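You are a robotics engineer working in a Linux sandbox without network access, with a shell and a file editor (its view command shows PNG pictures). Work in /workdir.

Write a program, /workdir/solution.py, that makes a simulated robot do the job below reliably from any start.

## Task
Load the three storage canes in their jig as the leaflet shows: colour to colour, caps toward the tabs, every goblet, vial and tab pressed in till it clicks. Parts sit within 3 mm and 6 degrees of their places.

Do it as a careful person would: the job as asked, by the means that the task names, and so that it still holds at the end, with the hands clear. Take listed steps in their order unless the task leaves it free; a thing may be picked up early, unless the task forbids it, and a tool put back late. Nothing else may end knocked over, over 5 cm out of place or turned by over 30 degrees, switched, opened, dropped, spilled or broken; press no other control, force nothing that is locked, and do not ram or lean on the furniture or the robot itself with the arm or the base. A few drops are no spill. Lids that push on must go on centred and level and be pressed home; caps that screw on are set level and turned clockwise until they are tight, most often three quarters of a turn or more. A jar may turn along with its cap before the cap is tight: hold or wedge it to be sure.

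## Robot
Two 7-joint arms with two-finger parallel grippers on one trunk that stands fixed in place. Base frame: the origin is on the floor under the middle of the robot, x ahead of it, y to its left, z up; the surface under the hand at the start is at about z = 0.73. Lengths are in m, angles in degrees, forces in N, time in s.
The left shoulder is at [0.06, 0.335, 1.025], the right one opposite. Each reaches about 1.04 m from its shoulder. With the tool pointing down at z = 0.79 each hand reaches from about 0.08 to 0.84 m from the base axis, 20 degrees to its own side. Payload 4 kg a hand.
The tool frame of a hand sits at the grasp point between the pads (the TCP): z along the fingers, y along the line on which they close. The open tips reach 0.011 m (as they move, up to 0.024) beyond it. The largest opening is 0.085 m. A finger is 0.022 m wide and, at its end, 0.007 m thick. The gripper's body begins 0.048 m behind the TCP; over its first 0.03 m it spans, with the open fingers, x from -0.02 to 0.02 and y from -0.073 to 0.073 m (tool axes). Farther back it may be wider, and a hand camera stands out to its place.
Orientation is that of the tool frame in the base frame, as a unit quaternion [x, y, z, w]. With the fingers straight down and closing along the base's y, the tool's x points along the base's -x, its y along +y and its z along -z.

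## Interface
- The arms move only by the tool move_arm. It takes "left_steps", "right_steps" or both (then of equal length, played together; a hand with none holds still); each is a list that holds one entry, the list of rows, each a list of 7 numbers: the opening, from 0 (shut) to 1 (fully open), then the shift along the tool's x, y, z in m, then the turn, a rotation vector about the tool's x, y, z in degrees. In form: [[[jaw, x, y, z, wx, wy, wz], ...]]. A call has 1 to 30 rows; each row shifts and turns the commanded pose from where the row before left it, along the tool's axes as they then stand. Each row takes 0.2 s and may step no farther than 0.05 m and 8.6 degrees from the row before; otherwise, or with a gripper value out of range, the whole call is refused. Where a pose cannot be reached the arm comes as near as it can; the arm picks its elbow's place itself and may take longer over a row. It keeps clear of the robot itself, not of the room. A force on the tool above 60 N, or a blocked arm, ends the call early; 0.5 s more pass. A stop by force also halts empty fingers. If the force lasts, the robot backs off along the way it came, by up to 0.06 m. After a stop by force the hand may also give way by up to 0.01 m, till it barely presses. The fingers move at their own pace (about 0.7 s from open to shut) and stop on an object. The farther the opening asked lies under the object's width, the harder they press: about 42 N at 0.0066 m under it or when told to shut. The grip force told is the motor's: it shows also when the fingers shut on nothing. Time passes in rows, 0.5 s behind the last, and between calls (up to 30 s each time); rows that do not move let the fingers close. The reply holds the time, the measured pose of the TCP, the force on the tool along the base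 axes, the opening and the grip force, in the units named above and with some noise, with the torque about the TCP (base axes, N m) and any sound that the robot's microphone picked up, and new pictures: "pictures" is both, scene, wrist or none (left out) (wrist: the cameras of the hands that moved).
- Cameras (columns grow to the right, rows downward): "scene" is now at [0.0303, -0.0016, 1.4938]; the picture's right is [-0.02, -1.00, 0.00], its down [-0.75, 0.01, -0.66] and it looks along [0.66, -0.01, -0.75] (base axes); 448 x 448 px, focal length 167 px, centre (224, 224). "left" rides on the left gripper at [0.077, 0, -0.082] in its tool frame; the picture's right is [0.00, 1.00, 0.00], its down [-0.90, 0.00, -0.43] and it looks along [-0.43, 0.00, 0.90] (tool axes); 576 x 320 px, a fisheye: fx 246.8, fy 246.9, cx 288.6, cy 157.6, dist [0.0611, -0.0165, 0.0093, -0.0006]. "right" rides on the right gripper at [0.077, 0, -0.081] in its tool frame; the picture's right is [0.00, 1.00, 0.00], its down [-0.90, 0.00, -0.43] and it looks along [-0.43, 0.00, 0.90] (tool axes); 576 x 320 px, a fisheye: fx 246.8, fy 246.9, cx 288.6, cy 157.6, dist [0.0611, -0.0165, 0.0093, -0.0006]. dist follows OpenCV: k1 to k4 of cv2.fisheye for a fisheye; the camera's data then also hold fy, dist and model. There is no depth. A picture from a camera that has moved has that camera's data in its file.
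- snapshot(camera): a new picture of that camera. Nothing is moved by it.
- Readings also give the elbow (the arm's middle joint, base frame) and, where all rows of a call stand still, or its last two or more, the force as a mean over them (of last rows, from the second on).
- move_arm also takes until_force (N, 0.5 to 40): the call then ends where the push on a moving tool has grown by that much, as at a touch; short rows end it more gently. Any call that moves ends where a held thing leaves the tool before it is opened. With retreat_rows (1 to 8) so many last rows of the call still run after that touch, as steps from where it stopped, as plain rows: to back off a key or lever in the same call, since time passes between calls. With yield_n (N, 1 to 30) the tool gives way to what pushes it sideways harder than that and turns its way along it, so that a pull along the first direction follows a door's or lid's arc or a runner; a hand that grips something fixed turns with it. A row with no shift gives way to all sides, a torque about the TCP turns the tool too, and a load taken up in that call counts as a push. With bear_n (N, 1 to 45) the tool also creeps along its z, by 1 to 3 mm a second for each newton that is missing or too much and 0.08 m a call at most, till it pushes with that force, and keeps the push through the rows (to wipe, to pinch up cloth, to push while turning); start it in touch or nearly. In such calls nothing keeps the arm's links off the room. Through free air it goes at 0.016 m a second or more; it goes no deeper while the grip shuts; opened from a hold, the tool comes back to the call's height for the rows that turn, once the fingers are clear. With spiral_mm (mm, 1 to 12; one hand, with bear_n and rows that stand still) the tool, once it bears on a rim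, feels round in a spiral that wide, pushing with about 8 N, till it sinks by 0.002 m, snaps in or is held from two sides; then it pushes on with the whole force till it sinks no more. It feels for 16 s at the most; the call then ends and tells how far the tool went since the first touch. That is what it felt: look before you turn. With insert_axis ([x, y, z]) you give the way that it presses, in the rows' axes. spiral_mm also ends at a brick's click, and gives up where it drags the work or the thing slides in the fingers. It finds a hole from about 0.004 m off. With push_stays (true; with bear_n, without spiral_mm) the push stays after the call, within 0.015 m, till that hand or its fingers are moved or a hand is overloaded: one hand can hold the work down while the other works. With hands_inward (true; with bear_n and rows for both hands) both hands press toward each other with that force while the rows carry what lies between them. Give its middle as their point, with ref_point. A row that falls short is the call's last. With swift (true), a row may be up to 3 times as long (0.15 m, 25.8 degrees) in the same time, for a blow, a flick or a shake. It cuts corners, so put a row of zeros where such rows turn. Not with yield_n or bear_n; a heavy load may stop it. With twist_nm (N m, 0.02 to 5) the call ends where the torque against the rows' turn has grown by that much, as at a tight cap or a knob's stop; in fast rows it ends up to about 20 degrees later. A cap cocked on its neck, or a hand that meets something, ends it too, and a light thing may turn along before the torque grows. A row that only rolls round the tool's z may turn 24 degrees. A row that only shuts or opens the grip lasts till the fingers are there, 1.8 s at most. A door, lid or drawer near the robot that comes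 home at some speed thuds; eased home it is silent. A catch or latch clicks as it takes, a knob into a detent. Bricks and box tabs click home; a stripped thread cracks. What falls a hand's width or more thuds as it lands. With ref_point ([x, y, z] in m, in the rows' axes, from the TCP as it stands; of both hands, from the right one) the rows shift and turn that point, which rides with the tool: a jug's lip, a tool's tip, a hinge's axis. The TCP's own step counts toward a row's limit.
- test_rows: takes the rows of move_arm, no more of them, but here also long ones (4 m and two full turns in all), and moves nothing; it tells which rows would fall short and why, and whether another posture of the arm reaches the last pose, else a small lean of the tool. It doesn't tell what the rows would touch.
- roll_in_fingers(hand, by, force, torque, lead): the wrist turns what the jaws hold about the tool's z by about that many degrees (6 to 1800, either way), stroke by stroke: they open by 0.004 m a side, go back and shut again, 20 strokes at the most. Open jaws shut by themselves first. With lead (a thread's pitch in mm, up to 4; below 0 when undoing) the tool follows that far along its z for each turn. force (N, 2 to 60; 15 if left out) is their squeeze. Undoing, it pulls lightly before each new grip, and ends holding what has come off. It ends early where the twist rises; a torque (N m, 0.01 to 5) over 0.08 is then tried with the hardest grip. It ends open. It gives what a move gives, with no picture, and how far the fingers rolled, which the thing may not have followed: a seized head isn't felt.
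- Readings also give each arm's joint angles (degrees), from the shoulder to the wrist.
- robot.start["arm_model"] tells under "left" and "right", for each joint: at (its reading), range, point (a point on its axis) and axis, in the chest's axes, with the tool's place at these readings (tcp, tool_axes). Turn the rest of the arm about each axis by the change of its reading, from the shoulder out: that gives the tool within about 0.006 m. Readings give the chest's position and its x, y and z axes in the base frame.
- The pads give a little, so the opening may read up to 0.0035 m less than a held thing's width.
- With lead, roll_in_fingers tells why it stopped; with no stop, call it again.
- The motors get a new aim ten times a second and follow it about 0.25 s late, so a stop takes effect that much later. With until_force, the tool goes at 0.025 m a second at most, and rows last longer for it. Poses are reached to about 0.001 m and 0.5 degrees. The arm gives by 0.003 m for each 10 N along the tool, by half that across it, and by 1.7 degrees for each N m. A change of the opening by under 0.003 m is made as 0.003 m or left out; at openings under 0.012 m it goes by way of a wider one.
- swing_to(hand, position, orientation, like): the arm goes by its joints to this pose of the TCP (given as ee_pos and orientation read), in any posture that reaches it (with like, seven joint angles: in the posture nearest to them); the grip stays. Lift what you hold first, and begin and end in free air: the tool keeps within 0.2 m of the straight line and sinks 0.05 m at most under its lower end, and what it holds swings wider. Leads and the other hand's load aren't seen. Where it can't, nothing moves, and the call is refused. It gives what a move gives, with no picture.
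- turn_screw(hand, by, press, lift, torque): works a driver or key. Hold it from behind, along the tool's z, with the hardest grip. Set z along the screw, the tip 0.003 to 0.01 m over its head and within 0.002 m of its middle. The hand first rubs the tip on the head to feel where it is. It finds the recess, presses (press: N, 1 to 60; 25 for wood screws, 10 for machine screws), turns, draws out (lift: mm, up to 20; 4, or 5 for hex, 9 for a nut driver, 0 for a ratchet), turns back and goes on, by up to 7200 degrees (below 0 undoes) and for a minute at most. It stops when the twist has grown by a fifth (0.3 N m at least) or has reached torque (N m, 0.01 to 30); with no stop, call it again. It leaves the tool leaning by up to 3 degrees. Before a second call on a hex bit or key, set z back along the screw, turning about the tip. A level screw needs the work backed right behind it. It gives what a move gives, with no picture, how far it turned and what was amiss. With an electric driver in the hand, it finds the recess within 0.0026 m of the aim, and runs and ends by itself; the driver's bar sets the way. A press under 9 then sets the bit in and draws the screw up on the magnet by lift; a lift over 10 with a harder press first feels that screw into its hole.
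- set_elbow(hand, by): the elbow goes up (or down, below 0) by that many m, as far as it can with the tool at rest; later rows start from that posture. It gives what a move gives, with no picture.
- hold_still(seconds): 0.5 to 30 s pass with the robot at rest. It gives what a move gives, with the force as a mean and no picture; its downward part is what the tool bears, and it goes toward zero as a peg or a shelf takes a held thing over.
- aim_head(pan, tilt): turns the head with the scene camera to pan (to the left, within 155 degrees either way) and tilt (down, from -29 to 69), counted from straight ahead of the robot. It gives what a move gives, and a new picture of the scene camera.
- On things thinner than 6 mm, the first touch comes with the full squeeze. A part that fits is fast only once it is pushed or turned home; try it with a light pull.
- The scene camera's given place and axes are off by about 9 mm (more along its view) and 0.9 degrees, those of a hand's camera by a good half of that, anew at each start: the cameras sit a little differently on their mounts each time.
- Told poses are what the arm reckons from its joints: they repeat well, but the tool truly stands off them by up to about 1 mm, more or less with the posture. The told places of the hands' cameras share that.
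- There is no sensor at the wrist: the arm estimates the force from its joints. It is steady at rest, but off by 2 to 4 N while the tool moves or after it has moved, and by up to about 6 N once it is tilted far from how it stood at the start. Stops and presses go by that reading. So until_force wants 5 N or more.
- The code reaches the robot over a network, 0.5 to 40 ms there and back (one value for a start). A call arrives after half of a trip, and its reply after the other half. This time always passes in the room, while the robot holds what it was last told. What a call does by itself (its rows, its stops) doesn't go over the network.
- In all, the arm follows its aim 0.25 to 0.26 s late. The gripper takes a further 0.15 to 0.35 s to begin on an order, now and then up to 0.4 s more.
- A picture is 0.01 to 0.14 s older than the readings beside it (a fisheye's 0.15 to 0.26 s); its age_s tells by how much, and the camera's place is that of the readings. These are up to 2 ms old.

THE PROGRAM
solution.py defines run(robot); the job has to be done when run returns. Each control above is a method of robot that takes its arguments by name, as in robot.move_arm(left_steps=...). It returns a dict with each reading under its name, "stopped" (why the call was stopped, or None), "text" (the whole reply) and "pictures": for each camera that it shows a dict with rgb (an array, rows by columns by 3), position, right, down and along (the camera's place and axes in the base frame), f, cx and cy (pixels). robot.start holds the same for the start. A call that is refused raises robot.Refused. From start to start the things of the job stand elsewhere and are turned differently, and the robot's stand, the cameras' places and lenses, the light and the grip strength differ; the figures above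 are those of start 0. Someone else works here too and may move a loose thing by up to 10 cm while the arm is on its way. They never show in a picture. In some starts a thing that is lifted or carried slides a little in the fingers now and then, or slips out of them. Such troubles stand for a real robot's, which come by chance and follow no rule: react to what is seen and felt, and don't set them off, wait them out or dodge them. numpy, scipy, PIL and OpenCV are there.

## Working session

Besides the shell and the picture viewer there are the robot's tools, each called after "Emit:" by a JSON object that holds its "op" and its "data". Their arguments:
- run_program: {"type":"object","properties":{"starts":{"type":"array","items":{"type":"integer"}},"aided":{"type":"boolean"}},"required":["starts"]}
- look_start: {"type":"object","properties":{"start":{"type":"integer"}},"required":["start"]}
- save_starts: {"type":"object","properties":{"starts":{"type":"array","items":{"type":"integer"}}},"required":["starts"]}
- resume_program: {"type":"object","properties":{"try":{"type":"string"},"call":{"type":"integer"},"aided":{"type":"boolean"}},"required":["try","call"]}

Start 0 reads:
clock: 0.0
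left_ee_pos: [0.4448, 0.1166, 1.0539]
left_orientation: [0.0, 1.0, 0.0, 0.0]
left_force: [0.0, 0.0, 0.0]
left_moment: [0.0, 0.0, 0.0]
left_width: 0.0852
left_grasp_force: 0.0
left_joint angles: [1.0, 23.4, -42.1, 81.8, 15.7, 80.7, 136.7]
left_elbow: [0.2241, 0.3338, 1.4131]
right_ee_pos: [0.4672, -0.278, 1.0655]
right_orientation: [0.0, 1.0, 0.0, 0.0]
right_force: [0.0, 0.0, 0.0]
right_moment: [0.0, 0.0, 0.0]
right_width: 0.0852
right_grasp_force: 0.0
right_joint angles: [-33.1, 23.6, -59.8, 85.4, 20.4, 82.7, 152.8]
right_elbow: [0.192, -0.4259, 1.4131]
chest position: [0.0, 0.0, 1.0248]
chest axes: [[1.0, 0.0, 0.0], [0.0, 1.0, 0.0], [0.0, 0.0, 1.0]]
head pan, tilt: [-1.1, 48.9]
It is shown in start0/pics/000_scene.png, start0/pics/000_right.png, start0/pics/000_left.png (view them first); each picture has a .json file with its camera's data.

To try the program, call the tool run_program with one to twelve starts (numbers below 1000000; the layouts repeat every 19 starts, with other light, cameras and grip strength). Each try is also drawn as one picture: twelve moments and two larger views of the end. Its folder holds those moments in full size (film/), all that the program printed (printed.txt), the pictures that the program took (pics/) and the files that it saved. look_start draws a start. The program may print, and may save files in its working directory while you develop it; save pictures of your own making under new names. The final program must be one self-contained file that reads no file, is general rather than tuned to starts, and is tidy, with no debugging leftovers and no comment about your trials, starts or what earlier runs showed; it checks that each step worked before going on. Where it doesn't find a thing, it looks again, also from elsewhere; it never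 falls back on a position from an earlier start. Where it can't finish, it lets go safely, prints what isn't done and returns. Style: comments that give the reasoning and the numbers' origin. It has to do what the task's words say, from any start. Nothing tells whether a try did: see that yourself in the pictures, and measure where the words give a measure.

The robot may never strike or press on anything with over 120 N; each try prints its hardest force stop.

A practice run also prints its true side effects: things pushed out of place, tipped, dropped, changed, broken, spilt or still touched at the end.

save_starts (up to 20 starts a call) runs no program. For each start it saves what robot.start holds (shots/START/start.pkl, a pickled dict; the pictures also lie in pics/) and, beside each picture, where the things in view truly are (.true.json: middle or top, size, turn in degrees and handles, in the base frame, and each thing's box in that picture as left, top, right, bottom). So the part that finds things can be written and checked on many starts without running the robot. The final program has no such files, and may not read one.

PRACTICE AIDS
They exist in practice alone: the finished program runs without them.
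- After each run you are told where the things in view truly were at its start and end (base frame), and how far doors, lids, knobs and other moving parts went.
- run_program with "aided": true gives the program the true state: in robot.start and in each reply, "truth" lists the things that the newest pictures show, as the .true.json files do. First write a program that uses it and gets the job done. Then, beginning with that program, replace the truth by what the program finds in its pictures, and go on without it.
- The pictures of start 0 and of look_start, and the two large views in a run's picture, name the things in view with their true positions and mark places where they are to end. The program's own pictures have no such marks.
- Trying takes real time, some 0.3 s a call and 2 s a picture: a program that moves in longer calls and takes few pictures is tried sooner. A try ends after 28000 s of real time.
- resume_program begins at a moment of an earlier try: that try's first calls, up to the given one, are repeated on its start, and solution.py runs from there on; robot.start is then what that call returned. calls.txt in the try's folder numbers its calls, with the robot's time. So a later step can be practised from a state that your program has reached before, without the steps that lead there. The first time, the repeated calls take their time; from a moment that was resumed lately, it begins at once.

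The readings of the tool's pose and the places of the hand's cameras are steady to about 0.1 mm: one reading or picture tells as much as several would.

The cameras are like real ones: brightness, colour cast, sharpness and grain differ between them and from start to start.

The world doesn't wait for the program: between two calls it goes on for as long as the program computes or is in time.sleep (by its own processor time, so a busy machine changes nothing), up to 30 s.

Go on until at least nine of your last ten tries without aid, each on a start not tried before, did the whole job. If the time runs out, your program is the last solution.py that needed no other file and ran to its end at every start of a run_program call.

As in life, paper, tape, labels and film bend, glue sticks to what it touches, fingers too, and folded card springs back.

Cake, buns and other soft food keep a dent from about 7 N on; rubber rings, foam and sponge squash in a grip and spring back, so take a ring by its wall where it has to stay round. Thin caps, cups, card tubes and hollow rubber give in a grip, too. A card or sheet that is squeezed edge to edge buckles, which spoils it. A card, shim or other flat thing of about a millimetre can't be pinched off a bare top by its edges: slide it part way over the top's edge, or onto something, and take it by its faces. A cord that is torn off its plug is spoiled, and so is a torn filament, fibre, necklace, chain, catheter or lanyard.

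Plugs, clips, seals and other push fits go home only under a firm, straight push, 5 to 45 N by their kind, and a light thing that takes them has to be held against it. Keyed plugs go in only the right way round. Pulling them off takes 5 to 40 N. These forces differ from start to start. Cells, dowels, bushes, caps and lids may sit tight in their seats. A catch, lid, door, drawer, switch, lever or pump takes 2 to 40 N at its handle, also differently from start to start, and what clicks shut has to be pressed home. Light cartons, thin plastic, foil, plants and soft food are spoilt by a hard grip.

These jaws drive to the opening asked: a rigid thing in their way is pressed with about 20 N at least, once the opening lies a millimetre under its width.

```bash
cd /workdir; ls -laR . | head -50; for f in start0/pics/*.json; do echo $f; cat $f; echo; done; nproc; free -g; python3 -c "import numpy, scipy, cv2, PIL; print(numpy.__version__, scipy.__version__, cv2.__version__, PIL.__version__)"; pip list 2>/dev/null
```

```text
.:
total 16
drwxr-xr-x  4 agent agent 4096 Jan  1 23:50 .
drwxr-xr-x 22 root  root  4096 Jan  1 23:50 ..
drwxr-xr-x  2 agent agent 4096 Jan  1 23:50 pics
drwxr-xr-x  3 agent agent 4096 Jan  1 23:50 start0

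./pics:
total 8
drwxr-xr-x 2 agent agent 4096 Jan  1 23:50 .
drwxr-xr-x 4 agent agent 4096 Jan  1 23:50 ..

./start0:
total 12
drwxr-xr-x 3 agent agent 4096 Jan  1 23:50 .
drwxr-xr-x 4 agent agent 4096 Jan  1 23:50 ..
drwxr-xr-x 2 agent agent 4096 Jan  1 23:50 pics

./start0/pics:
total 768
drwxr-xr-x 2 agent agent   4096 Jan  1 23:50 .
drwxr-xr-x 3 agent agent   4096 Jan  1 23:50 ..
-rw-r--r-- 1 agent agent    271 Jan  1  1970 000_left.json
-rw-r--r-- 1 agent agent 249997 Jan  1  1970 000_left.png
-rw-r--r-- 1 agent agent    274 Jan  1  1970 000_right.json
-rw-r--r-- 1 agent agent 248084 Jan  1  1970 000_right.png
-rw-r--r-- 1 agent agent    200 Jan  1  1970 000_scene.json
-rw-r--r-- 1 agent agent 262084 Jan  1  1970 000_scene.png
start0/pics/000_left.json
{"position": [0.3683, 0.1148, 1.136], "right": [0.0018, 1.0, -0.0007], "down": [0.902, -0.0013, 0.4316], "along": [0.4316, -0.0014, -0.902], "f": 246.8, "cx": 288.6, "cy": 157.6, "fy": 246.9, "dist": [0.0611, -0.0165, 0.0093, -0.0006], "model": "fisheye", "age_s": 0.183}
start0/pics/000_right.json
{"position": [0.3898, -0.278, 1.1457], "right": [0.0017, 1.0, -0.0006], "down": [0.9017, -0.0013, 0.4323], "along": [0.4323, -0.0013, -0.9017], "f": 246.8, "cx": 288.6, "cy": 157.6, "fy": 246.9, "dist": [0.0611, -0.0165, 0.0093, -0.0006], "model": "fisheye", "age_s": 0.227}
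start0/pics/000_scene.json
{"position": [0.0303, -0.0016, 1.4938], "right": [-0.0189, -0.9998, 0.0], "down": [-0.7534, 0.0143, -0.6575], "along": [0.6573, -0.0124, -0.7535], "f": 167.4, "cx": 224.0, "cy": 224.0, "age_s": 0.043}
2
               total        used        free      shared  buff/cache   available
Mem:               3           0           3           0           0           3
Swap:              0           0           0
2.3.5 1.16.1 4.12.0 12.3.0
```

View /workdir/start0/pics/000_scene.png

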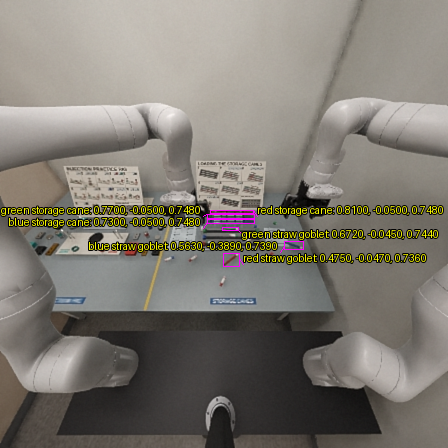

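View /workdir/start0/pics/000_right.png

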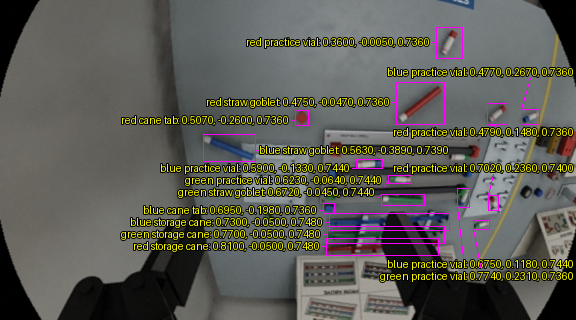

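View /workdir/start0/pics/000_left.png

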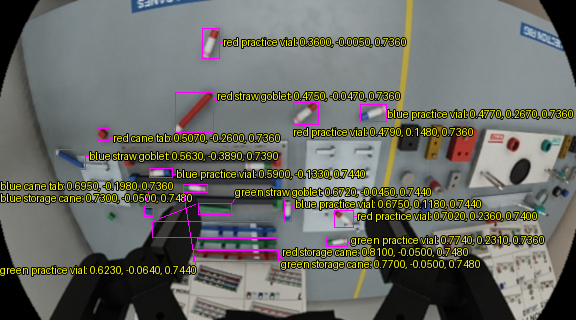

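Emit:
{"op": "save_starts", "data": {"starts": [0,1,2,3,4,5,6,7,8,9,10,11,12,13,14,15,16,17,18]}}

```text
shots/0: start.pkl, pics/000_scene.true.json, pics/000_right.true.json, pics/000_left.true.json
shots/1: start.pkl, pics/000_scene.true.json, pics/000_right.true.json, pics/000_left.true.json
shots/2: start.pkl, pics/000_scene.true.json, pics/000_right.true.json, pics/000_left.true.json
shots/3: start.pkl, pics/000_scene.true.json, pics/000_right.true.json, pics/000_left.true.json
shots/4: start.pkl, pics/000_scene.true.json, pics/000_right.true.json, pics/000_left.true.json
shots/5: start.pkl, pics/000_scene.true.json, pics/000_right.true.json, pics/000_left.true.json
shots/6: start.pkl, pics/000_scene.true.json, pics/000_right.true.json, pics/000_left.true.json
shots/7: start.pkl, pics/000_scene.true.json, pics/000_right.true.json, pics/000_left.true.json
shots/8: start.pkl, pics/000_scene.true.json, pics/000_right.true.json, pics/000_left.true.json
shots/9: start.pkl, pics/000_scene.true.json, pics/000_right.true.json, pics/000_left.true.json
shots/10: start.pkl, pics/000_scene.true.json, pics/000_right.true.json, pics/000_left.true.json
shots/11: start.pkl, pics/000_scene.true.json, pics/000_right.true.json, pics/000_left.true.json
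shots/12: start.pkl, pics/000_scene.true.json, pics/000_right.true.json, pics/000_left.true.json
shots/13: start.pkl, pics/000_scene.true.json, pics/000_right.true.json, pics/000_left.true.json
shots/14: start.pkl, pics/000_scene.true.json, pics/000_right.true.json, pics/000_left.true.json
shots/15: start.pkl, pics/000_scene.true.json, pics/000_right.true.json, pics/000_left.true.json
shots/16: start.pkl, pics/000_scene.true.json, pics/000_right.true.json, pics/000_left.true.json
shots/17: start.pkl, pics/000_scene.true.json, pics/000_right.true.json, pics/000_left.true.json
shots/18: start.pkl, pics/000_scene.true.json, pics/000_right.true.json, pics/000_left.true.json
```

Emit:
{"op": "look_start", "data": {"start": 1}}

```text
clock: 0.0
left_ee_pos: [0.524, 0.1443, 0.9986]
left_orientation: [0.0, 1.0, 0.0, 0.0]
left_force: [0.0, 0.0, 0.0]
left_moment: [0.0, 0.0, 0.0]
left_width: 0.0851
left_grasp_force: 0.2
left_joint angles: [-0.3, 33.2, -38.3, 77.2, 20.4, 76.6, 141.9]
left_elbow: [0.287, 0.3377, 1.3792]
right_ee_pos: [0.506, -0.3604, 1.052]
right_orientation: [0.0, 1.0, 0.0, 0.001]
right_force: [0.0, 0.0, 0.0]
right_moment: [0.0, 0.0, 0.0]
right_width: 0.0851
right_grasp_force: 0.1
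right_joint angles: [36.3, 27.7, 64.6, 83.5, -25.0, 84.3, -151.9]
right_elbow: [0.2269, -0.2191, 1.395]
chest position: [0.0001, 0.0001, 1.0249]
chest axes: [[1.0, -0.0002, 0.0], [0.0002, 1.0, 0.0], [0.0, 0.0, 1.0]]
head pan, tilt: [-7.5, 47.9]
pictures: runs/002_start1/pics/000_scene.png, runs/002_start1/pics/000_right.png, runs/002_start1/pics/000_left.png
```

```bash
cd /workdir; ls -R shots/0 runs; for c in scene left right; do python3 -c "
import json
d=json.load(open('shots/0/pics/000_$c.true.json'))
print(type(d))
for t in (d if isinstance(d,list) else d.items()): print(t)
"; done; python3 -c "
import pickle
d=pickle.load(open('shots/0/start.pkl','rb'))
for k,v in d.items():
    if k=='pictures':
        for c,p in v.items(): print(c,{a:(b if a!='rgb' else b.shape) for a,b in p.items()})
    else: print(k,repr(v))
"
```

```text
runs:
002_start1

runs/002_start1:
pics

runs/002_start1/pics:
000_left.json
000_left.png
000_right.json
000_right.png
000_scene.json
000_scene.png

shots/0:
pics
start.pkl

shots/0/pics:
000_left.json
000_left.png
000_left.true.json
000_right.json
000_right.png
000_right.true.json
000_scene.json
000_scene.png
000_scene.true.json
<class 'dict'>
('time_s', 0.0)
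('things', [{'name': 'red storage cane', 'centre': [0.81, -0.05, 0.748], 'size': [0.29, 0.016, 0.013], 'yaw': -90.0, 'tilt': 0, 'foot_top_z': [0.742, 0.755], 'box': [210, 210, 253, 213]}, {'name': 'blue storage cane', 'centre': [0.73, -0.05, 0.748], 'size': [0.29, 0.016, 0.013], 'yaw': -90.0, 'tilt': 0, 'foot_top_z': [0.742, 0.755], 'box': [207, 219, 254, 223]}, {'name': 'green storage cane', 'centre': [0.77, -0.05, 0.748], 'size': [0.29, 0.016, 0.013], 'yaw': -90.0, 'tilt': 0, 'foot_top_z': [0.742, 0.755], 'box': [207, 214, 254, 218]}, {'name': 'red straw goblet', 'centre': [0.475, -0.047, 0.736], 'size': [0.095, 0.012, 0.012], 'yaw': -49.0, 'tilt': 39, 'foot_top_z': [0.728, 0.745], 'box': [223, 253, 239, 266]}, {'name': 'red practice vial', 'centre': [0.479, 0.148, 0.736], 'size': [0.046, 0.012, 0.012], 'yaw': 131.0, 'tilt': 117, 'foot_top_z': [0.728, 0.745]}, {'name': 'red practice vial', 'centre': [0.702, 0.236, 0.74], 'size': [0.046, 0.012, 0.012], 'yaw': -132.0, 'tilt': 38, 'foot_top_z': [0.732, 0.749]}, {'name': 'red practice vial', 'centre': [0.36, -0.005, 0.736], 'size': [0.046, 0.012, 0.012], 'yaw': 154.0, 'tilt': 0, 'foot_top_z': [0.73, 0.742]}, {'name': 'red cane tab', 'centre': [0.507, -0.26, 0.736], 'size': [0.012, 0.016, 0.017], 'yaw': 45.0, 'tilt': 90, 'foot_top_z': [0.73, 0.742]}, {'name': 'blue straw goblet', 'centre': [0.563, -0.389, 0.739], 'size': [0.095, 0.012, 0.012], 'yaw': -112.0, 'tilt': 3, 'foot_top_z': [0.73, 0.748], 'box': [284, 241, 303, 249]}, {'name': 'blue practice vial', 'centre': [0.675, 0.118, 0.744], 'size': [0.046, 0.012, 0.012], 'yaw': -1.0, 'tilt': 0, 'foot_top_z': [0.738, 0.75]}, {'name': 'blue practice vial', 'centre': [0.477, 0.267, 0.736], 'size': [0.046, 0.012, 0.012], 'yaw': -66.0, 'tilt': 0, 'foot_top_z': [0.73, 0.742]}, {'name':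 'blue practice vial', 'centre': [0.59, -0.133, 0.744], 'size': [0.046, 0.012, 0.012], 'yaw': 97.0, 'tilt': 0, 'foot_top_z': [0.738, 0.75]}, {'name': 'blue cane tab', 'centre': [0.695, -0.198, 0.736], 'size': [0.012, 0.016, 0.017], 'yaw': -75.0, 'tilt': 90, 'foot_top_z': [0.73, 0.742]}, {'name': 'green straw goblet', 'centre': [0.672, -0.045, 0.744], 'size': [0.095, 0.012, 0.012], 'yaw': -96.0, 'tilt': 0, 'foot_top_z': [0.738, 0.75], 'box': [222, 227, 238, 230]}, {'name': 'green practice vial', 'centre': [0.774, 0.231, 0.736], 'size': [0.046, 0.012, 0.012], 'yaw': -80.0, 'tilt': 0, 'foot_top_z': [0.73, 0.742]}, {'name': 'green practice vial', 'centre': [0.623, -0.064, 0.744], 'size': [0.046, 0.012, 0.012], 'yaw': -95.0, 'tilt': 0, 'foot_top_z': [0.738, 0.75]}])
<class 'dict'>
('time_s', 0.0)
('things', [{'name': 'red storage cane', 'centre': [0.81, -0.05, 0.748], 'size': [0.29, 0.016, 0.013], 'yaw': -90.0, 'tilt': 0, 'foot_top_z': [0.742, 0.755], 'box': [193, 249, 278, 261]}, {'name': 'blue storage cane', 'centre': [0.73, -0.05, 0.748], 'size': [0.29, 0.016, 0.013], 'yaw': -90.0, 'tilt': 0, 'foot_top_z': [0.742, 0.755], 'box': [152, 221, 277, 237]}, {'name': 'green storage cane', 'centre': [0.77, -0.05, 0.748], 'size': [0.29, 0.016, 0.013], 'yaw': -90.0, 'tilt': 0, 'foot_top_z': [0.742, 0.755], 'box': [197, 238, 277, 250]}, {'name': 'red straw goblet', 'centre': [0.475, -0.047, 0.736], 'size': [0.095, 0.012, 0.012], 'yaw': -49.0, 'tilt': 39, 'foot_top_z': [0.728, 0.745], 'box': [175, 92, 213, 132]}, {'name': 'red practice vial', 'centre': [0.479, 0.148, 0.736], 'size': [0.046, 0.012, 0.012], 'yaw': 131.0, 'tilt': 117, 'foot_top_z': [0.728, 0.745], 'box': [293, 102, 318, 124]}, {'name': 'red practice vial', 'centre': [0.702, 0.236, 0.74], 'size': [0.046, 0.012, 0.012], 'yaw':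 -132.0, 'tilt': 38, 'foot_top_z': [0.732, 0.749], 'box': [334, 210, 353, 227]}, {'name': 'red practice vial', 'centre': [0.36, -0.005, 0.736], 'size': [0.046, 0.012, 0.012], 'yaw': 154.0, 'tilt': 0, 'foot_top_z': [0.73, 0.742], 'box': [202, 28, 219, 58]}, {'name': 'red cane tab', 'centre': [0.507, -0.26, 0.736], 'size': [0.012, 0.016, 0.017], 'yaw': 45.0, 'tilt': 90, 'foot_top_z': [0.73, 0.742], 'box': [97, 128, 109, 140]}, {'name': 'blue straw goblet', 'centre': [0.563, -0.389, 0.739], 'size': [0.095, 0.012, 0.012], 'yaw': -112.0, 'tilt': 3, 'foot_top_z': [0.73, 0.748], 'box': [55, 149, 85, 169]}, {'name': 'blue practice vial', 'centre': [0.675, 0.118, 0.744], 'size': [0.046, 0.012, 0.012], 'yaw': -1.0, 'tilt': 0, 'foot_top_z': [0.738, 0.75], 'box': [284, 199, 291, 221]}, {'name': 'blue practice vial', 'centre': [0.477, 0.267, 0.736], 'size': [0.046, 0.012, 0.012], 'yaw': -66.0, 'tilt': 0, 'foot_top_z': [0.73, 0.742], 'box': [360, 104, 386, 121]}, {'name': 'blue practice vial', 'centre': [0.59, -0.133, 0.744], 'size': [0.046, 0.012, 0.012], 'yaw': 97.0, 'tilt': 0, 'foot_top_z': [0.738, 0.75], 'box': [149, 168, 172, 177]}, {'name': 'blue cane tab', 'centre': [0.695, -0.198, 0.736], 'size': [0.012, 0.016, 0.017], 'yaw': -75.0, 'tilt': 90, 'foot_top_z': [0.73, 0.742], 'box': [144, 207, 153, 216]}, {'name': 'green straw goblet', 'centre': [0.672, -0.045, 0.744], 'size': [0.095, 0.012, 0.012], 'yaw': -96.0, 'tilt': 0, 'foot_top_z': [0.738, 0.75], 'box': [198, 203, 231, 214]}, {'name': 'green practice vial', 'centre': [0.774, 0.231, 0.736], 'size': [0.046, 0.012, 0.012], 'yaw': -80.0, 'tilt': 0, 'foot_top_z': [0.73, 0.742], 'box': [326, 237, 347, 246]}, {'name': 'green practice vial', 'centre': [0.623, -0.064, 0.744], 'size': [0.046, 0.012, 0.012], 'yaw': -95.0, 'tilt': 0, 'foot_top_z':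 [0.738, 0.75], 'box': [183, 184, 207, 192]}])
<class 'dict'>
('time_s', 0.0)
('things', [{'name': 'red storage cane', 'centre': [0.81, -0.05, 0.748], 'size': [0.29, 0.016, 0.013], 'yaw': -90.0, 'tilt': 0, 'foot_top_z': [0.742, 0.755], 'box': [326, 238, 438, 255]}, {'name': 'blue storage cane', 'centre': [0.73, -0.05, 0.748], 'size': [0.29, 0.016, 0.013], 'yaw': -90.0, 'tilt': 0, 'foot_top_z': [0.742, 0.755], 'box': [329, 213, 449, 230]}, {'name': 'green storage cane', 'centre': [0.77, -0.05, 0.748], 'size': [0.29, 0.016, 0.013], 'yaw': -90.0, 'tilt': 0, 'foot_top_z': [0.742, 0.755], 'box': [327, 226, 444, 243]}, {'name': 'red straw goblet', 'centre': [0.475, -0.047, 0.736], 'size': [0.095, 0.012, 0.012], 'yaw': -49.0, 'tilt': 39, 'foot_top_z': [0.728, 0.745], 'box': [396, 82, 444, 124]}, {'name': 'red practice vial', 'centre': [0.479, 0.148, 0.736], 'size': [0.046, 0.012, 0.012], 'yaw': 131.0, 'tilt': 117, 'foot_top_z': [0.728, 0.745], 'box': [487, 103, 507, 124]}, {'name': 'red practice vial', 'centre': [0.702, 0.236, 0.74], 'size': [0.046, 0.012, 0.012], 'yaw': -132.0, 'tilt': 38, 'foot_top_z': [0.732, 0.749], 'box': [488, 195, 498, 210]}, {'name': 'red practice vial', 'centre': [0.36, -0.005, 0.736], 'size': [0.046, 0.012, 0.012], 'yaw': 154.0, 'tilt': 0, 'foot_top_z': [0.73, 0.742], 'box': [436, 27, 462, 58]}, {'name': 'red cane tab', 'centre': [0.507, -0.26, 0.736], 'size': [0.012, 0.016, 0.017], 'yaw': 45.0, 'tilt': 90, 'foot_top_z': [0.73, 0.742], 'box': [295, 110, 308, 125]}, {'name': 'blue straw goblet', 'centre': [0.563, -0.389, 0.739], 'size': [0.095, 0.012, 0.012], 'yaw': -112.0, 'tilt': 3, 'foot_top_z': [0.73, 0.748], 'box': [203, 134, 255, 161]}, {'name': 'blue practice vial', 'centre': [0.675, 0.118, 0.744], 'size': [0.046, 0.012, 0.012], 'yaw': -1.0, 'tilt':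 0, 'foot_top_z': [0.738, 0.75], 'box': [457, 188, 469, 207]}, {'name': 'blue practice vial', 'centre': [0.477, 0.267, 0.736], 'size': [0.046, 0.012, 0.012], 'yaw': -66.0, 'tilt': 0, 'foot_top_z': [0.73, 0.742], 'box': [521, 109, 539, 124]}, {'name': 'blue practice vial', 'centre': [0.59, -0.133, 0.744], 'size': [0.046, 0.012, 0.012], 'yaw': 97.0, 'tilt': 0, 'foot_top_z': [0.738, 0.75], 'box': [356, 159, 382, 168]}, {'name': 'blue cane tab', 'centre': [0.695, -0.198, 0.736], 'size': [0.012, 0.016, 0.017], 'yaw': -75.0, 'tilt': 90, 'foot_top_z': [0.73, 0.742], 'box': [323, 203, 334, 213]}, {'name': 'green straw goblet', 'centre': [0.672, -0.045, 0.744], 'size': [0.095, 0.012, 0.012], 'yaw': -96.0, 'tilt': 0, 'foot_top_z': [0.738, 0.75], 'box': [381, 194, 424, 205]}, {'name': 'green practice vial', 'centre': [0.774, 0.231, 0.736], 'size': [0.046, 0.012, 0.012], 'yaw': -80.0, 'tilt': 0, 'foot_top_z': [0.73, 0.742], 'box': [473, 220, 489, 229]}, {'name': 'green practice vial', 'centre': [0.623, -0.064, 0.744], 'size': [0.046, 0.012, 0.012], 'yaw': -95.0, 'tilt': 0, 'foot_top_z': [0.738, 0.75], 'box': [388, 175, 411, 183]}])
stopped None
text 'clock: 0.0\nleft_ee_pos: [0.4448, 0.1166, 1.0539]\nleft_orientation: [0.0, 1.0, 0.0, 0.0]\nleft_force: [0.0, 0.0, 0.0]\nleft_moment: [0.0, 0.0, 0.0]\nleft_width: 0.0852\nleft_grasp_force: 0.0\nleft_joint angles: [1.0, 23.4, -42.1, 81.8, 15.7, 80.7, 136.7]\nleft_elbow: [0.2241, 0.3338, 1.4131]\nright_ee_pos: [0.4672, -0.278, 1.0655]\nright_orientation: [0.0, 1.0, 0.0, 0.0]\nright_force: [0.0, 0.0, 0.0]\nright_moment: [0.0, 0.0, 0.0]\nright_width: 0.0852\nright_grasp_force: 0.0\nright_joint angles: [-33.1, 23.6, -59.8, 85.4, 20.4, 82.7, 152.8]\nright_elbow: [0.192, -0.4259, 1.4131]\nchest position: [0.0, 0.0, 1.0248]\nchest axes: [[1.0, 0.0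, 0.0], [0.0, 1.0, 0.0], [0.0, 0.0, 1.0]]\nhead pan, tilt: [-1.1, 48.9]'
clock 0.0
left_ee_pos [0.4448, 0.1166, 1.0539]
left_orientation [0.0, 1.0, 0.0, 0.0]
left_force [0.0, 0.0, 0.0]
left_moment [0.0, 0.0, 0.0]
left_width 0.0852
left_grasp_force 0.0
left_joint angles [1.0, 23.4, -42.1, 81.8, 15.7, 80.7, 136.7]
left_elbow [0.2241, 0.3338, 1.4131]
right_ee_pos [0.4672, -0.278, 1.0655]
right_orientation [0.0, 1.0, 0.0, 0.0]
right_force [0.0, 0.0, 0.0]
right_moment [0.0, 0.0, 0.0]
right_width 0.0852
right_grasp_force 0.0
right_joint angles [-33.1, 23.6, -59.8, 85.4, 20.4, 82.7, 152.8]
right_elbow [0.192, -0.4259, 1.4131]
chest position [0.0, 0.0, 1.0248]
chest axes [[1.0, 0.0, 0.0], [0.0, 1.0, 0.0], [0.0, 0.0, 1.0]]
head pan, tilt [-1.1, 48.9]
scene {'position': array([ 0.0303, -0.0016,  1.4938]), 'right': array([-0.0189, -0.9998,  0.    ]), 'down': array([-0.7534,  0.0143, -0.6575]), 'along': array([ 0.6573, -0.0124, -0.7535]), 'f': 167.4, 'cx': 224.0, 'cy': 224.0, 'age_s': 0.043, 'rgb': (448, 448, 3)}
right {'position': array([ 0.3898, -0.278 ,  1.1457]), 'right': array([ 1.7e-03,  1.0e+00, -6.0e-04]), 'down': array([ 0.9017, -0.0013,  0.4323]), 'along': array([ 0.4323, -0.0013, -0.9017]), 'f': 246.8, 'cx': 288.6, 'cy': 157.6, 'fy': 246.9, 'dist': array([ 0.0611, -0.0165,  0.0093, -0.0006]), 'model': 'fisheye', 'age_s': 0.227, 'rgb': (320, 576, 3)}
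left {'position': array([0.3683, 0.1148, 1.136 ]), 'right': array([ 1.8e-03,  1.0e+00, -7.0e-04]), 'down': array([ 0.902 , -0.0013,  0.4316]), 'along': array([ 0.4316, -0.0014, -0.902 ]), 'f': 246.8, 'cx': 288.6, 'cy': 157.6, 'fy': 246.9, 'dist': array([ 0.0611, -0.0165,  0.0093, -0.0006]), 'model': 'fisheye', 'age_s': 0.183, 'rgb': (320, 576, 3)}
arm_model {'left': {'at': [1.01, 23.44, -42.14, 81.83, 15.67, 80.72, 136.7], 'range': [[-175.0, 175.0], [-126.0, 126.0], [-175.0, 175.0], [2.0, 145.0], [-175.0, 175.0], [-117.0, 117.0], [-175.0, 175.0]], 'point': [[0.06, 0.33, -0.1284], [0.0601, 0.3354, 0.0], [0.1439, 0.3403, 0.193], [0.2235, 0.3341, 0.3878], [0.3692, 0.1884, 0.3558], [0.4452, 0.1166, 0.3387], [0.445, 0.1164, 0.1712]], 'axis': [[0.0, 0.0, -1.0], [0.0176, 0.9998, 0.0], [0.3977, -0.007, 0.9175], [0.6286, 0.7305, -0.2669], [0.7181, -0.6769, -0.1615], [0.6859, 0.7277, -0.0003], [-0.0003, -0.0001, -1.0]], 'slides': [False, False, False, False, False, False, False], 'tcp': [0.4449, 0.1164, 0.0292], 'tool_axes': [[-1.0, 0.0, 0.0003], [0.0, 1.0, -0.0001], [-0.0003, -0.0001, -1.0]]}, 'right': {'at': [-33.07, 23.61, -59.82, 85.38, 20.44, 82.69, 152.75], 'range': [[-175.0, 175.0], [-126.0, 126.0], [-175.0, 175.0], [2.0, 145.0], [-175.0, 175.0], [-117.0, 117.0], [-175.0, 175.0]], 'point': [[0.06, -0.33, -0.1284], [0.0571, -0.3345, 0.0], [0.1242, -0.3858, 0.1928], [0.1923, -0.4264, 0.3877], [0.3737, -0.3263, 0.3635], [0.467, -0.2781, 0.3501], [0.467, -0.2779, 0.1826]], 'axis': [[0.0, 0.0, 1.0], [0.5457, 0.838, 0.0], [-0.3357, 0.2186, -0.9163], [-0.3895, 0.8535, 0.3463], [-0.882, -0.4539, 0.1268], [-0.4577, 0.8891, -0.0002], [-0.0004, 0.0, 1.0]], 'slides': [False, False, False, False, False, False, False], 'tcp': [0.4671, -0.2779, 0.0406], 'tool_axes': [[-1.0, 0.0002, -0.0004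], [0.0002, 1.0, 0.0], [0.0004, 0.0, -1.0]]}}
```

```bash
cd /workdir; mkdir -p tmp; python3 -c "
import pickle, cv2, numpy as np
d=pickle.load(open('shots/0/start.pkl','rb'))
a=d['pictures']['left']['rgb'][:,:,::-1]; b=d['pictures']['right']['rgb'][:,:,::-1]
im=np.vstack([a,b]); cv2.imwrite('tmp/a.png',cv2.resize(im,None,fx=2.2,fy=2.2,interpolation=cv2.INTER_CUBIC))
s=d['pictures']['scene']['rgb'][140:320,20:350,::-1]
cv2.imwrite('tmp/b.png',cv2.resize(s,None,fx=4,fy=4,interpolation=cv2.INTER_CUBIC))
"
python3 - <<'E'
import json
for s in range(19):
    T={}
    for c in ['scene','left','right']:
        for t in json.load(open(f'/workdir/shots/{s}/pics/000_{c}.true.json'))['things']:
            T[(t['name'],tuple(t['centre']))]=t
    print('start',s,len(T))
    for k,t in sorted(T.items()):
        if 'cane' in t['name'] and 'tab' not in t['name']: print('   ',t['name'],t['centre'],t['yaw'],t['tilt'])
E
```

```text
start 0 16
    blue storage cane [0.73, -0.05, 0.748] -90.0 0
    green storage cane [0.77, -0.05, 0.748] -90.0 0
    red storage cane [0.81, -0.05, 0.748] -90.0 0
start 1 16
    blue storage cane [0.72, -0.244, 0.747] -87.0 4
    green storage cane [0.764, -0.151, 0.748] -86.0 0
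    red storage cane [0.804, -0.148, 0.748] -86.0 0
start 2 16
    blue storage cane [0.68, -0.05, 0.748] -90.0 0
    green storage cane [0.72, -0.05, 0.748] -90.0 0
    red storage cane [0.76, -0.05, 0.748] -90.0 0
start 3 16
    blue storage cane [0.68, -0.05, 0.748] -90.0 0
    green storage cane [0.72, -0.05, 0.748] -90.0 0
    red storage cane [0.76, -0.05, 0.748] -90.0 0
start 4 16
    blue storage cane [0.68, -0.15, 0.748] -90.0 0
    green storage cane [0.644, -0.132, 0.74] -90.0 34
    red storage cane [0.76, -0.15, 0.748] -90.0 0
start 5 16
    blue storage cane [0.73, -0.15, 0.748] -90.0 0
    green storage cane [0.77, -0.15, 0.748] -90.0 0
    red storage cane [0.812, -0.333, 0.743] -92.0 3
start 6 16
    blue storage cane [0.73, -0.05, 0.748] -90.0 0
    green storage cane [0.77, -0.05, 0.748] -90.0 0
    red storage cane [0.81, -0.05, 0.748] -90.0 0
start 7 16
    blue storage cane [0.68, -0.1, 0.748] -90.0 0
    green storage cane [0.72, -0.1, 0.748] -90.0 0
    red storage cane [0.76, -0.1, 0.748] -90.0 0
start 8 16
    blue storage cane [0.73, -0.05, 0.748] -90.0 0
    green storage cane [0.77, -0.05, 0.748] -90.0 0
    red storage cane [0.81, -0.05, 0.748] -90.0 0
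start 9 16
    blue storage cane [0.724, -0.066, 0.748] -88.0 0
    green storage cane [0.764, -0.065, 0.748] -88.0 0
    red storage cane [0.804, -0.063, 0.748] -88.0 0
start 10 16
    blue storage cane [0.651, -0.059, 0.748] -98.0 14
    green storage cane [0.706, -0.042, 0.748] -91.0 0
    red storage cane [0.746, -0.043, 0.748] -91.0 0
start 11 16
    blue storage cane [0.664, -0.082, 0.748] -91.0 0
    green storage cane [0.704, -0.082, 0.748] -91.0 0
    red storage cane [0.744, -0.083, 0.748] -91.0 0
start 12 16
    blue storage cane [0.68, -0.05, 0.748] -90.0 0
    green storage cane [0.73, -0.105, 0.748] 82.0 0
    red storage cane [0.646, -0.209, 0.736] -89.0 0
start 13 16
    blue storage cane [0.719, -0.099, 0.748] -92.0 0
    green storage cane [0.759, -0.101, 0.748] -92.0 0
    red storage cane [0.799, -0.103, 0.748] -92.0 0
start 14 16
    blue storage cane [0.73, -0.05, 0.748] -90.0 0
    green storage cane [0.469, 0.008, 0.741] 122.0 3
    red storage cane [0.81, -0.05, 0.748] -90.0 0
start 15 16
    blue storage cane [0.78, -0.1, 0.748] -90.0 0
    green storage cane [0.82, -0.1, 0.748] -90.0 0
    red storage cane [0.635, -0.091, 0.744] -89.0 0
start 16 16
    blue storage cane [0.68, -0.05, 0.748] -90.0 0
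    green storage cane [0.72, -0.05, 0.748] -90.0 0
    red storage cane [0.76, -0.05, 0.748] -90.0 0
start 17 16
    blue storage cane [0.665, -0.09, 0.748] -91.0 0
    green storage cane [0.705, -0.091, 0.748] -91.0 0
    red storage cane [0.753, 0.057, 0.745] 89.0 4
start 18 16
    blue storage cane [0.699, -0.091, 0.738] 92.0 90
    green storage cane [0.77, -0.05, 0.748] -90.0 0
    red storage cane [0.81, -0.05, 0.748] -90.0 0
```

View /workdir/tmp/a.png

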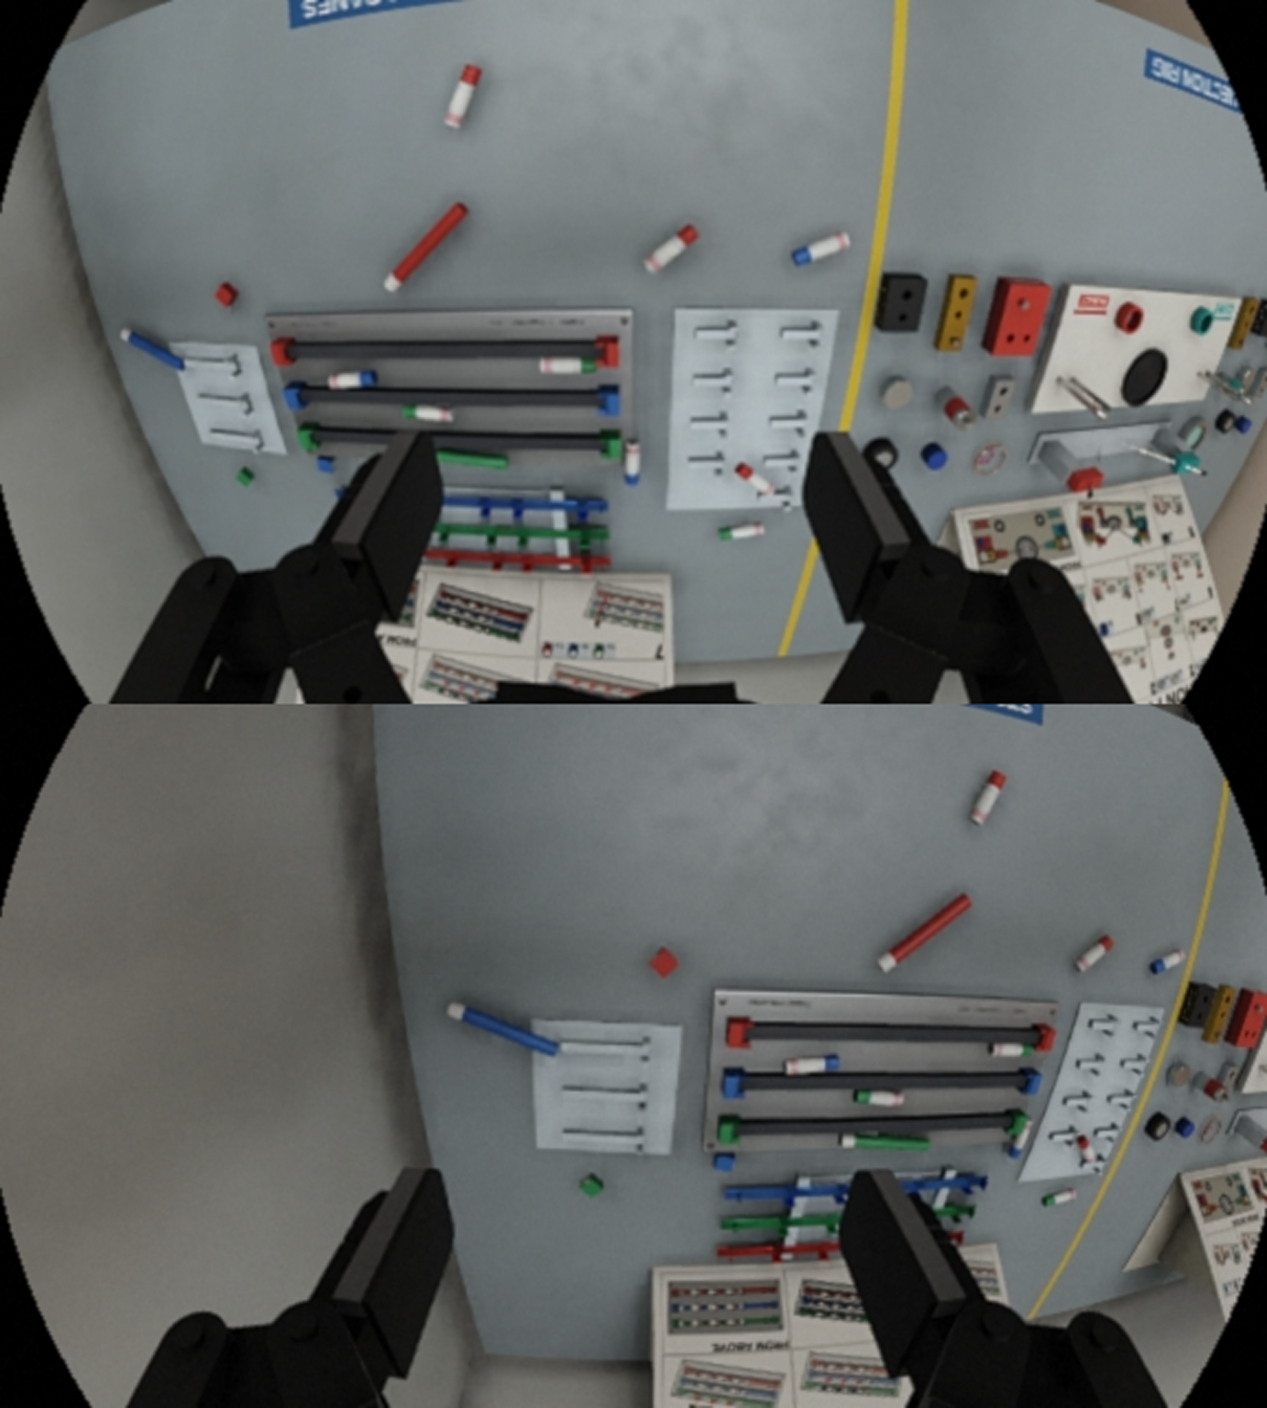

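View /workdir/tmp/b.png

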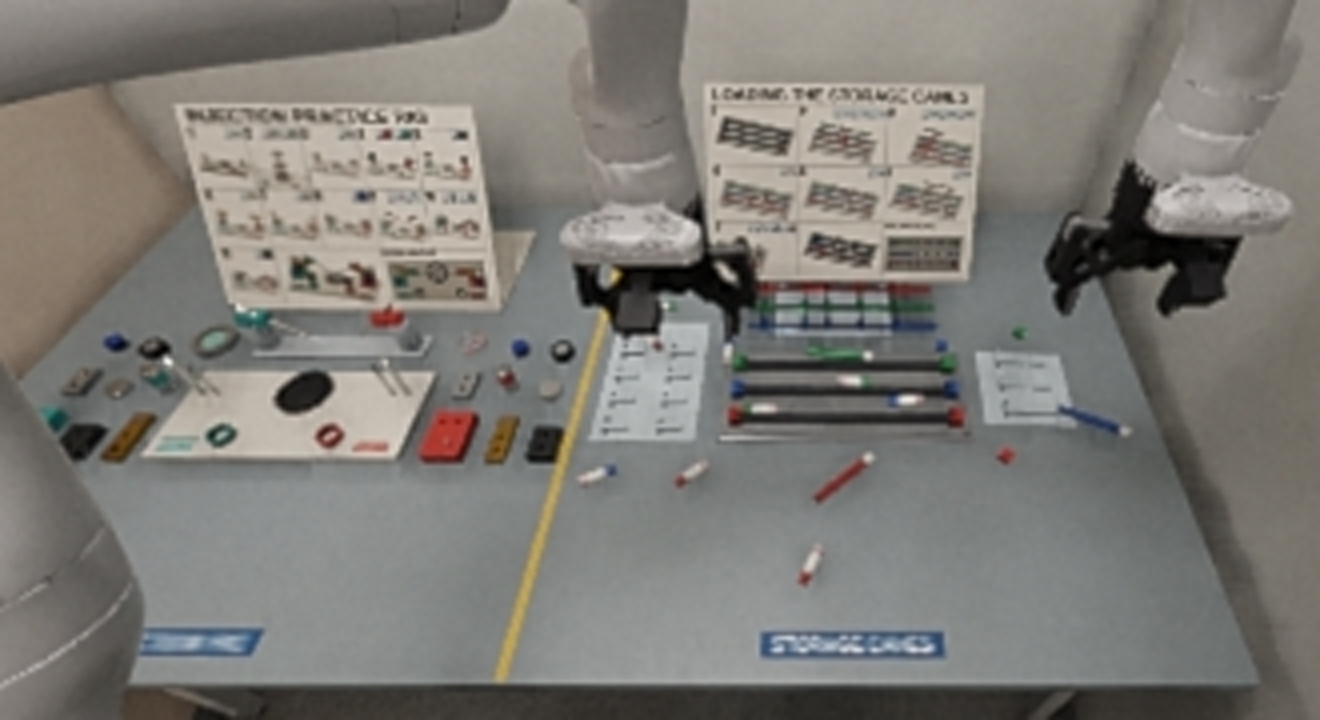

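```bash
cd /workdir; python3 - <<'E'
import pickle, cv2, numpy as np
ims=[]
for s in range(19):
    d=pickle.load(open(f'shots/{s}/start.pkl','rb'))
    a=d['pictures']['left']['rgb'][:,:,::-1]; b=d['pictures']['right']['rgb'][:,:,::-1]
    im=np.hstack([b,a]).copy(); cv2.putText(im,str(s),(5,25),0,0.8,(0,255,255),2)
    ims.append(cv2.resize(im,None,fx=1.5,fy=1.5,interpolation=cv2.INTER_CUBIC))
for k in range(0,19,3):
    cv2.imwrite(f'tmp/s{k}.png',np.vstack(ims[k:k+3]))
E
python3 - <<'E'
import json
for s in [1,4,12,14,18]:
    T={}
    for c in ['scene','left','right']:
        for t in json.load(open(f'/workdir/shots/{s}/pics/000_{c}.true.json'))['things']:
            T[(t['name'],tuple(t['centre']))]=t
    print('start',s,len(T))
    for k,t in T.items():
        print('   ',t['name'],t['centre'],t['yaw'],t['tilt'],t['foot_top_z'])
E
```

```text
start 1 16
    red storage cane [0.804, -0.148, 0.748] -86.0 0 [0.742, 0.755]
    blue storage cane [0.72, -0.244, 0.747] -87.0 4 [0.73, 0.764]
    green storage cane [0.764, -0.151, 0.748] -86.0 0 [0.742, 0.755]
    red straw goblet [0.52, -0.457, 0.739] 170.0 3 [0.73, 0.747]
    red practice vial [0.788, 0.236, 0.736] -114.0 0 [0.73, 0.742]
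    red practice vial [0.386, 0.061, 0.736] 119.0 0 [0.73, 0.742]
    red practice vial [0.427, 0.211, 0.736] 49.0 0 [0.73, 0.742]
    red cane tab [0.826, -0.438, 0.736] 135.0 90 [0.73, 0.742]
    blue straw goblet [0.493, -0.254, 0.736] -59.0 143 [0.728, 0.745]
    blue practice vial [0.531, -0.045, 0.744] 108.0 0 [0.738, 0.75]
    blue practice vial [0.431, -0.171, 0.736] 177.0 0 [0.73, 0.742]
    blue practice vial [0.731, 0.042, 0.74] -48.0 23 [0.732, 0.748]
    blue cane tab [0.458, -0.415, 0.736] -137.0 90 [0.73, 0.742]
    green straw goblet [0.524, -0.33, 0.736] 174.0 0 [0.73, 0.742]
    green practice vial [0.81, 0.094, 0.736] 74.0 0 [0.73, 0.742]
    green practice vial [0.681, -0.048, 0.744] -134.0 0 [0.738, 0.75]
start 4 16
    red storage cane [0.76, -0.15, 0.748] -90.0 0 [0.742, 0.755]
    blue storage cane [0.68, -0.15, 0.748] -90.0 0 [0.742, 0.755]
    green storage cane [0.644, -0.132, 0.74] -90.0 34 [0.73, 0.75]
    red straw goblet [0.758, -0.41, 0.736] 23.0 0 [0.73, 0.742]
    red practice vial [0.391, 0.005, 0.736] -169.0 0 [0.73, 0.742]
    red practice vial [0.475, -0.24, 0.743] -5.0 31 [0.728, 0.759]
    red practice vial [0.671, 0.06, 0.74] -49.0 45 [0.731, 0.749]
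    red cane tab [0.458, -0.194, 0.736] -106.0 90 [0.73, 0.742]
    blue straw goblet [0.303, -0.348, 0.736] -90.0 0 [0.73, 0.742]
    blue practice vial [0.528, -0.129, 0.744] -91.0 0 [0.738, 0.75]
    blue practice vial [0.771, 0.148, 0.736] -83.0 0 [0.73, 0.742]
    blue practice vial [0.426, 0.052, 0.736] 6.0 0 [0.73, 0.742]
    blue cane tab [0.682, -0.35, 0.736] -85.0 90 [0.73, 0.742]
    green straw goblet [0.306, -0.189, 0.736] -50.0 0 [0.73, 0.742]
    green practice vial [0.73, 0.075, 0.736] -114.0 0 [0.73, 0.742]
    green practice vial [0.54, -0.022, 0.744] -84.0 0 [0.738, 0.75]
start 12 16
    red storage cane [0.646, -0.209, 0.736] -89.0 0 [0.73, 0.743]
    blue storage cane [0.68, -0.05, 0.748] -90.0 0 [0.742, 0.755]
    green storage cane [0.73, -0.105, 0.748] 82.0 0 [0.742, 0.755]
    red straw goblet [0.493, -0.013, 0.744] 90.0 0 [0.738, 0.75]
    red practice vial [0.667, 0.239, 0.736] -178.0 0 [0.73, 0.742]
    red practice vial [0.54, 0.135, 0.74] 25.0 23 [0.732, 0.748]
    red practice vial [0.435, 0.045, 0.736] -56.0 0 [0.73, 0.742]
    red cane tab [0.759, -0.444, 0.736] 166.0 90 [0.73, 0.742]
    blue straw goblet [0.293, -0.222, 0.736] 47.0 0 [0.73, 0.742]
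    blue practice vial [0.72, 0.148, 0.736] 64.0 0 [0.73, 0.742]
    blue practice vial [0.377, -0.046, 0.736] 36.0 0 [0.73, 0.742]
    blue practice vial [0.767, 0.263, 0.736] 2.0 0 [0.73, 0.742]
    blue cane tab [0.636, -0.421, 0.736] 70.0 90 [0.73, 0.742]
    green straw goblet [0.407, -0.151, 0.736] -129.0 14 [0.729, 0.744]
    green practice vial [0.535, -0.041, 0.744] 95.0 0 [0.738, 0.75]
    green practice vial [0.588, 0.056, 0.744] 95.0 0 [0.738, 0.75]
start 14 16
    red storage cane [0.81, -0.05, 0.748] -90.0 0 [0.742, 0.755]
    blue storage cane [0.73, -0.05, 0.748] -90.0 0 [0.742, 0.755]
    green storage cane [0.469, 0.008, 0.741] 122.0 3 [0.73, 0.752]
    red straw goblet [0.46, -0.205, 0.736] 119.0 0 [0.73, 0.742]
    red practice vial [0.675, 0.226, 0.74] 13.0 113 [0.732, 0.748]
    red practice vial [0.89, 0.221, 0.736] -88.0 0 [0.73, 0.742]
    red practice vial [0.758, 0.191, 0.736] 84.0 45 [0.727, 0.745]
    red cane tab [0.642, -0.414, 0.736] -53.0 90 [0.73, 0.742]
    blue straw goblet [0.497, -0.395, 0.736] -68.0 0 [0.73, 0.742]
    blue practice vial [0.456, 0.181, 0.736] 27.0 0 [0.73, 0.742]
    blue practice vial [0.809, 0.221, 0.736] 85.0 0 [0.73, 0.742]
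    blue practice vial [0.593, 0.052, 0.744] 89.0 0 [0.738, 0.75]
    blue cane tab [0.692, -0.233, 0.736] 109.0 90 [0.73, 0.742]
    green straw goblet [0.734, -0.413, 0.736] 131.0 0 [0.73, 0.742]
    green practice vial [0.629, -0.036, 0.744] 85.0 0 [0.738, 0.75]
    green practice vial [0.435, 0.253, 0.736] 47.0 0 [0.73, 0.742]
start 18 16
    red storage cane [0.81, -0.05, 0.748] -90.0 0 [0.742, 0.755]
    blue storage cane [0.699, -0.091, 0.738] 92.0 90 [0.73, 0.746]
    green storage cane [0.77, -0.05, 0.748] -90.0 0 [0.742, 0.755]
    red straw goblet [0.416, -0.119, 0.736] -16.0 0 [0.73, 0.742]
    red practice vial [0.51, 0.05, 0.736] 79.0 90 [0.73, 0.742]
    red practice vial [0.702, 0.133, 0.736] -24.0 67 [0.728, 0.744]
    red practice vial [0.772, 0.216, 0.736] 70.0 0 [0.73, 0.742]
    red cane tab [0.78, -0.366, 0.736] 173.0 90 [0.73, 0.742]
    blue straw goblet [0.449, -0.284, 0.736] -62.0 0 [0.73, 0.742]
    blue practice vial [0.628, 0.136, 0.736] -155.0 45 [0.727, 0.745]
    blue practice vial [0.894, 0.205, 0.736] -68.0 0 [0.73, 0.742]
    blue practice vial [0.79, 0.37, 0.736] 70.0 0 [0.73, 0.742]
    blue cane tab [0.645, -0.232, 0.736] 16.0 90 [0.73, 0.742]
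    green straw goblet [0.664, -0.389, 0.74] -111.0 23 [0.732, 0.748]
    green practice vial [0.786, 0.138, 0.736] 104.0 0 [0.73, 0.742]
    green practice vial [0.624, 0.32, 0.736] -1.0 0 [0.73, 0.742]
```

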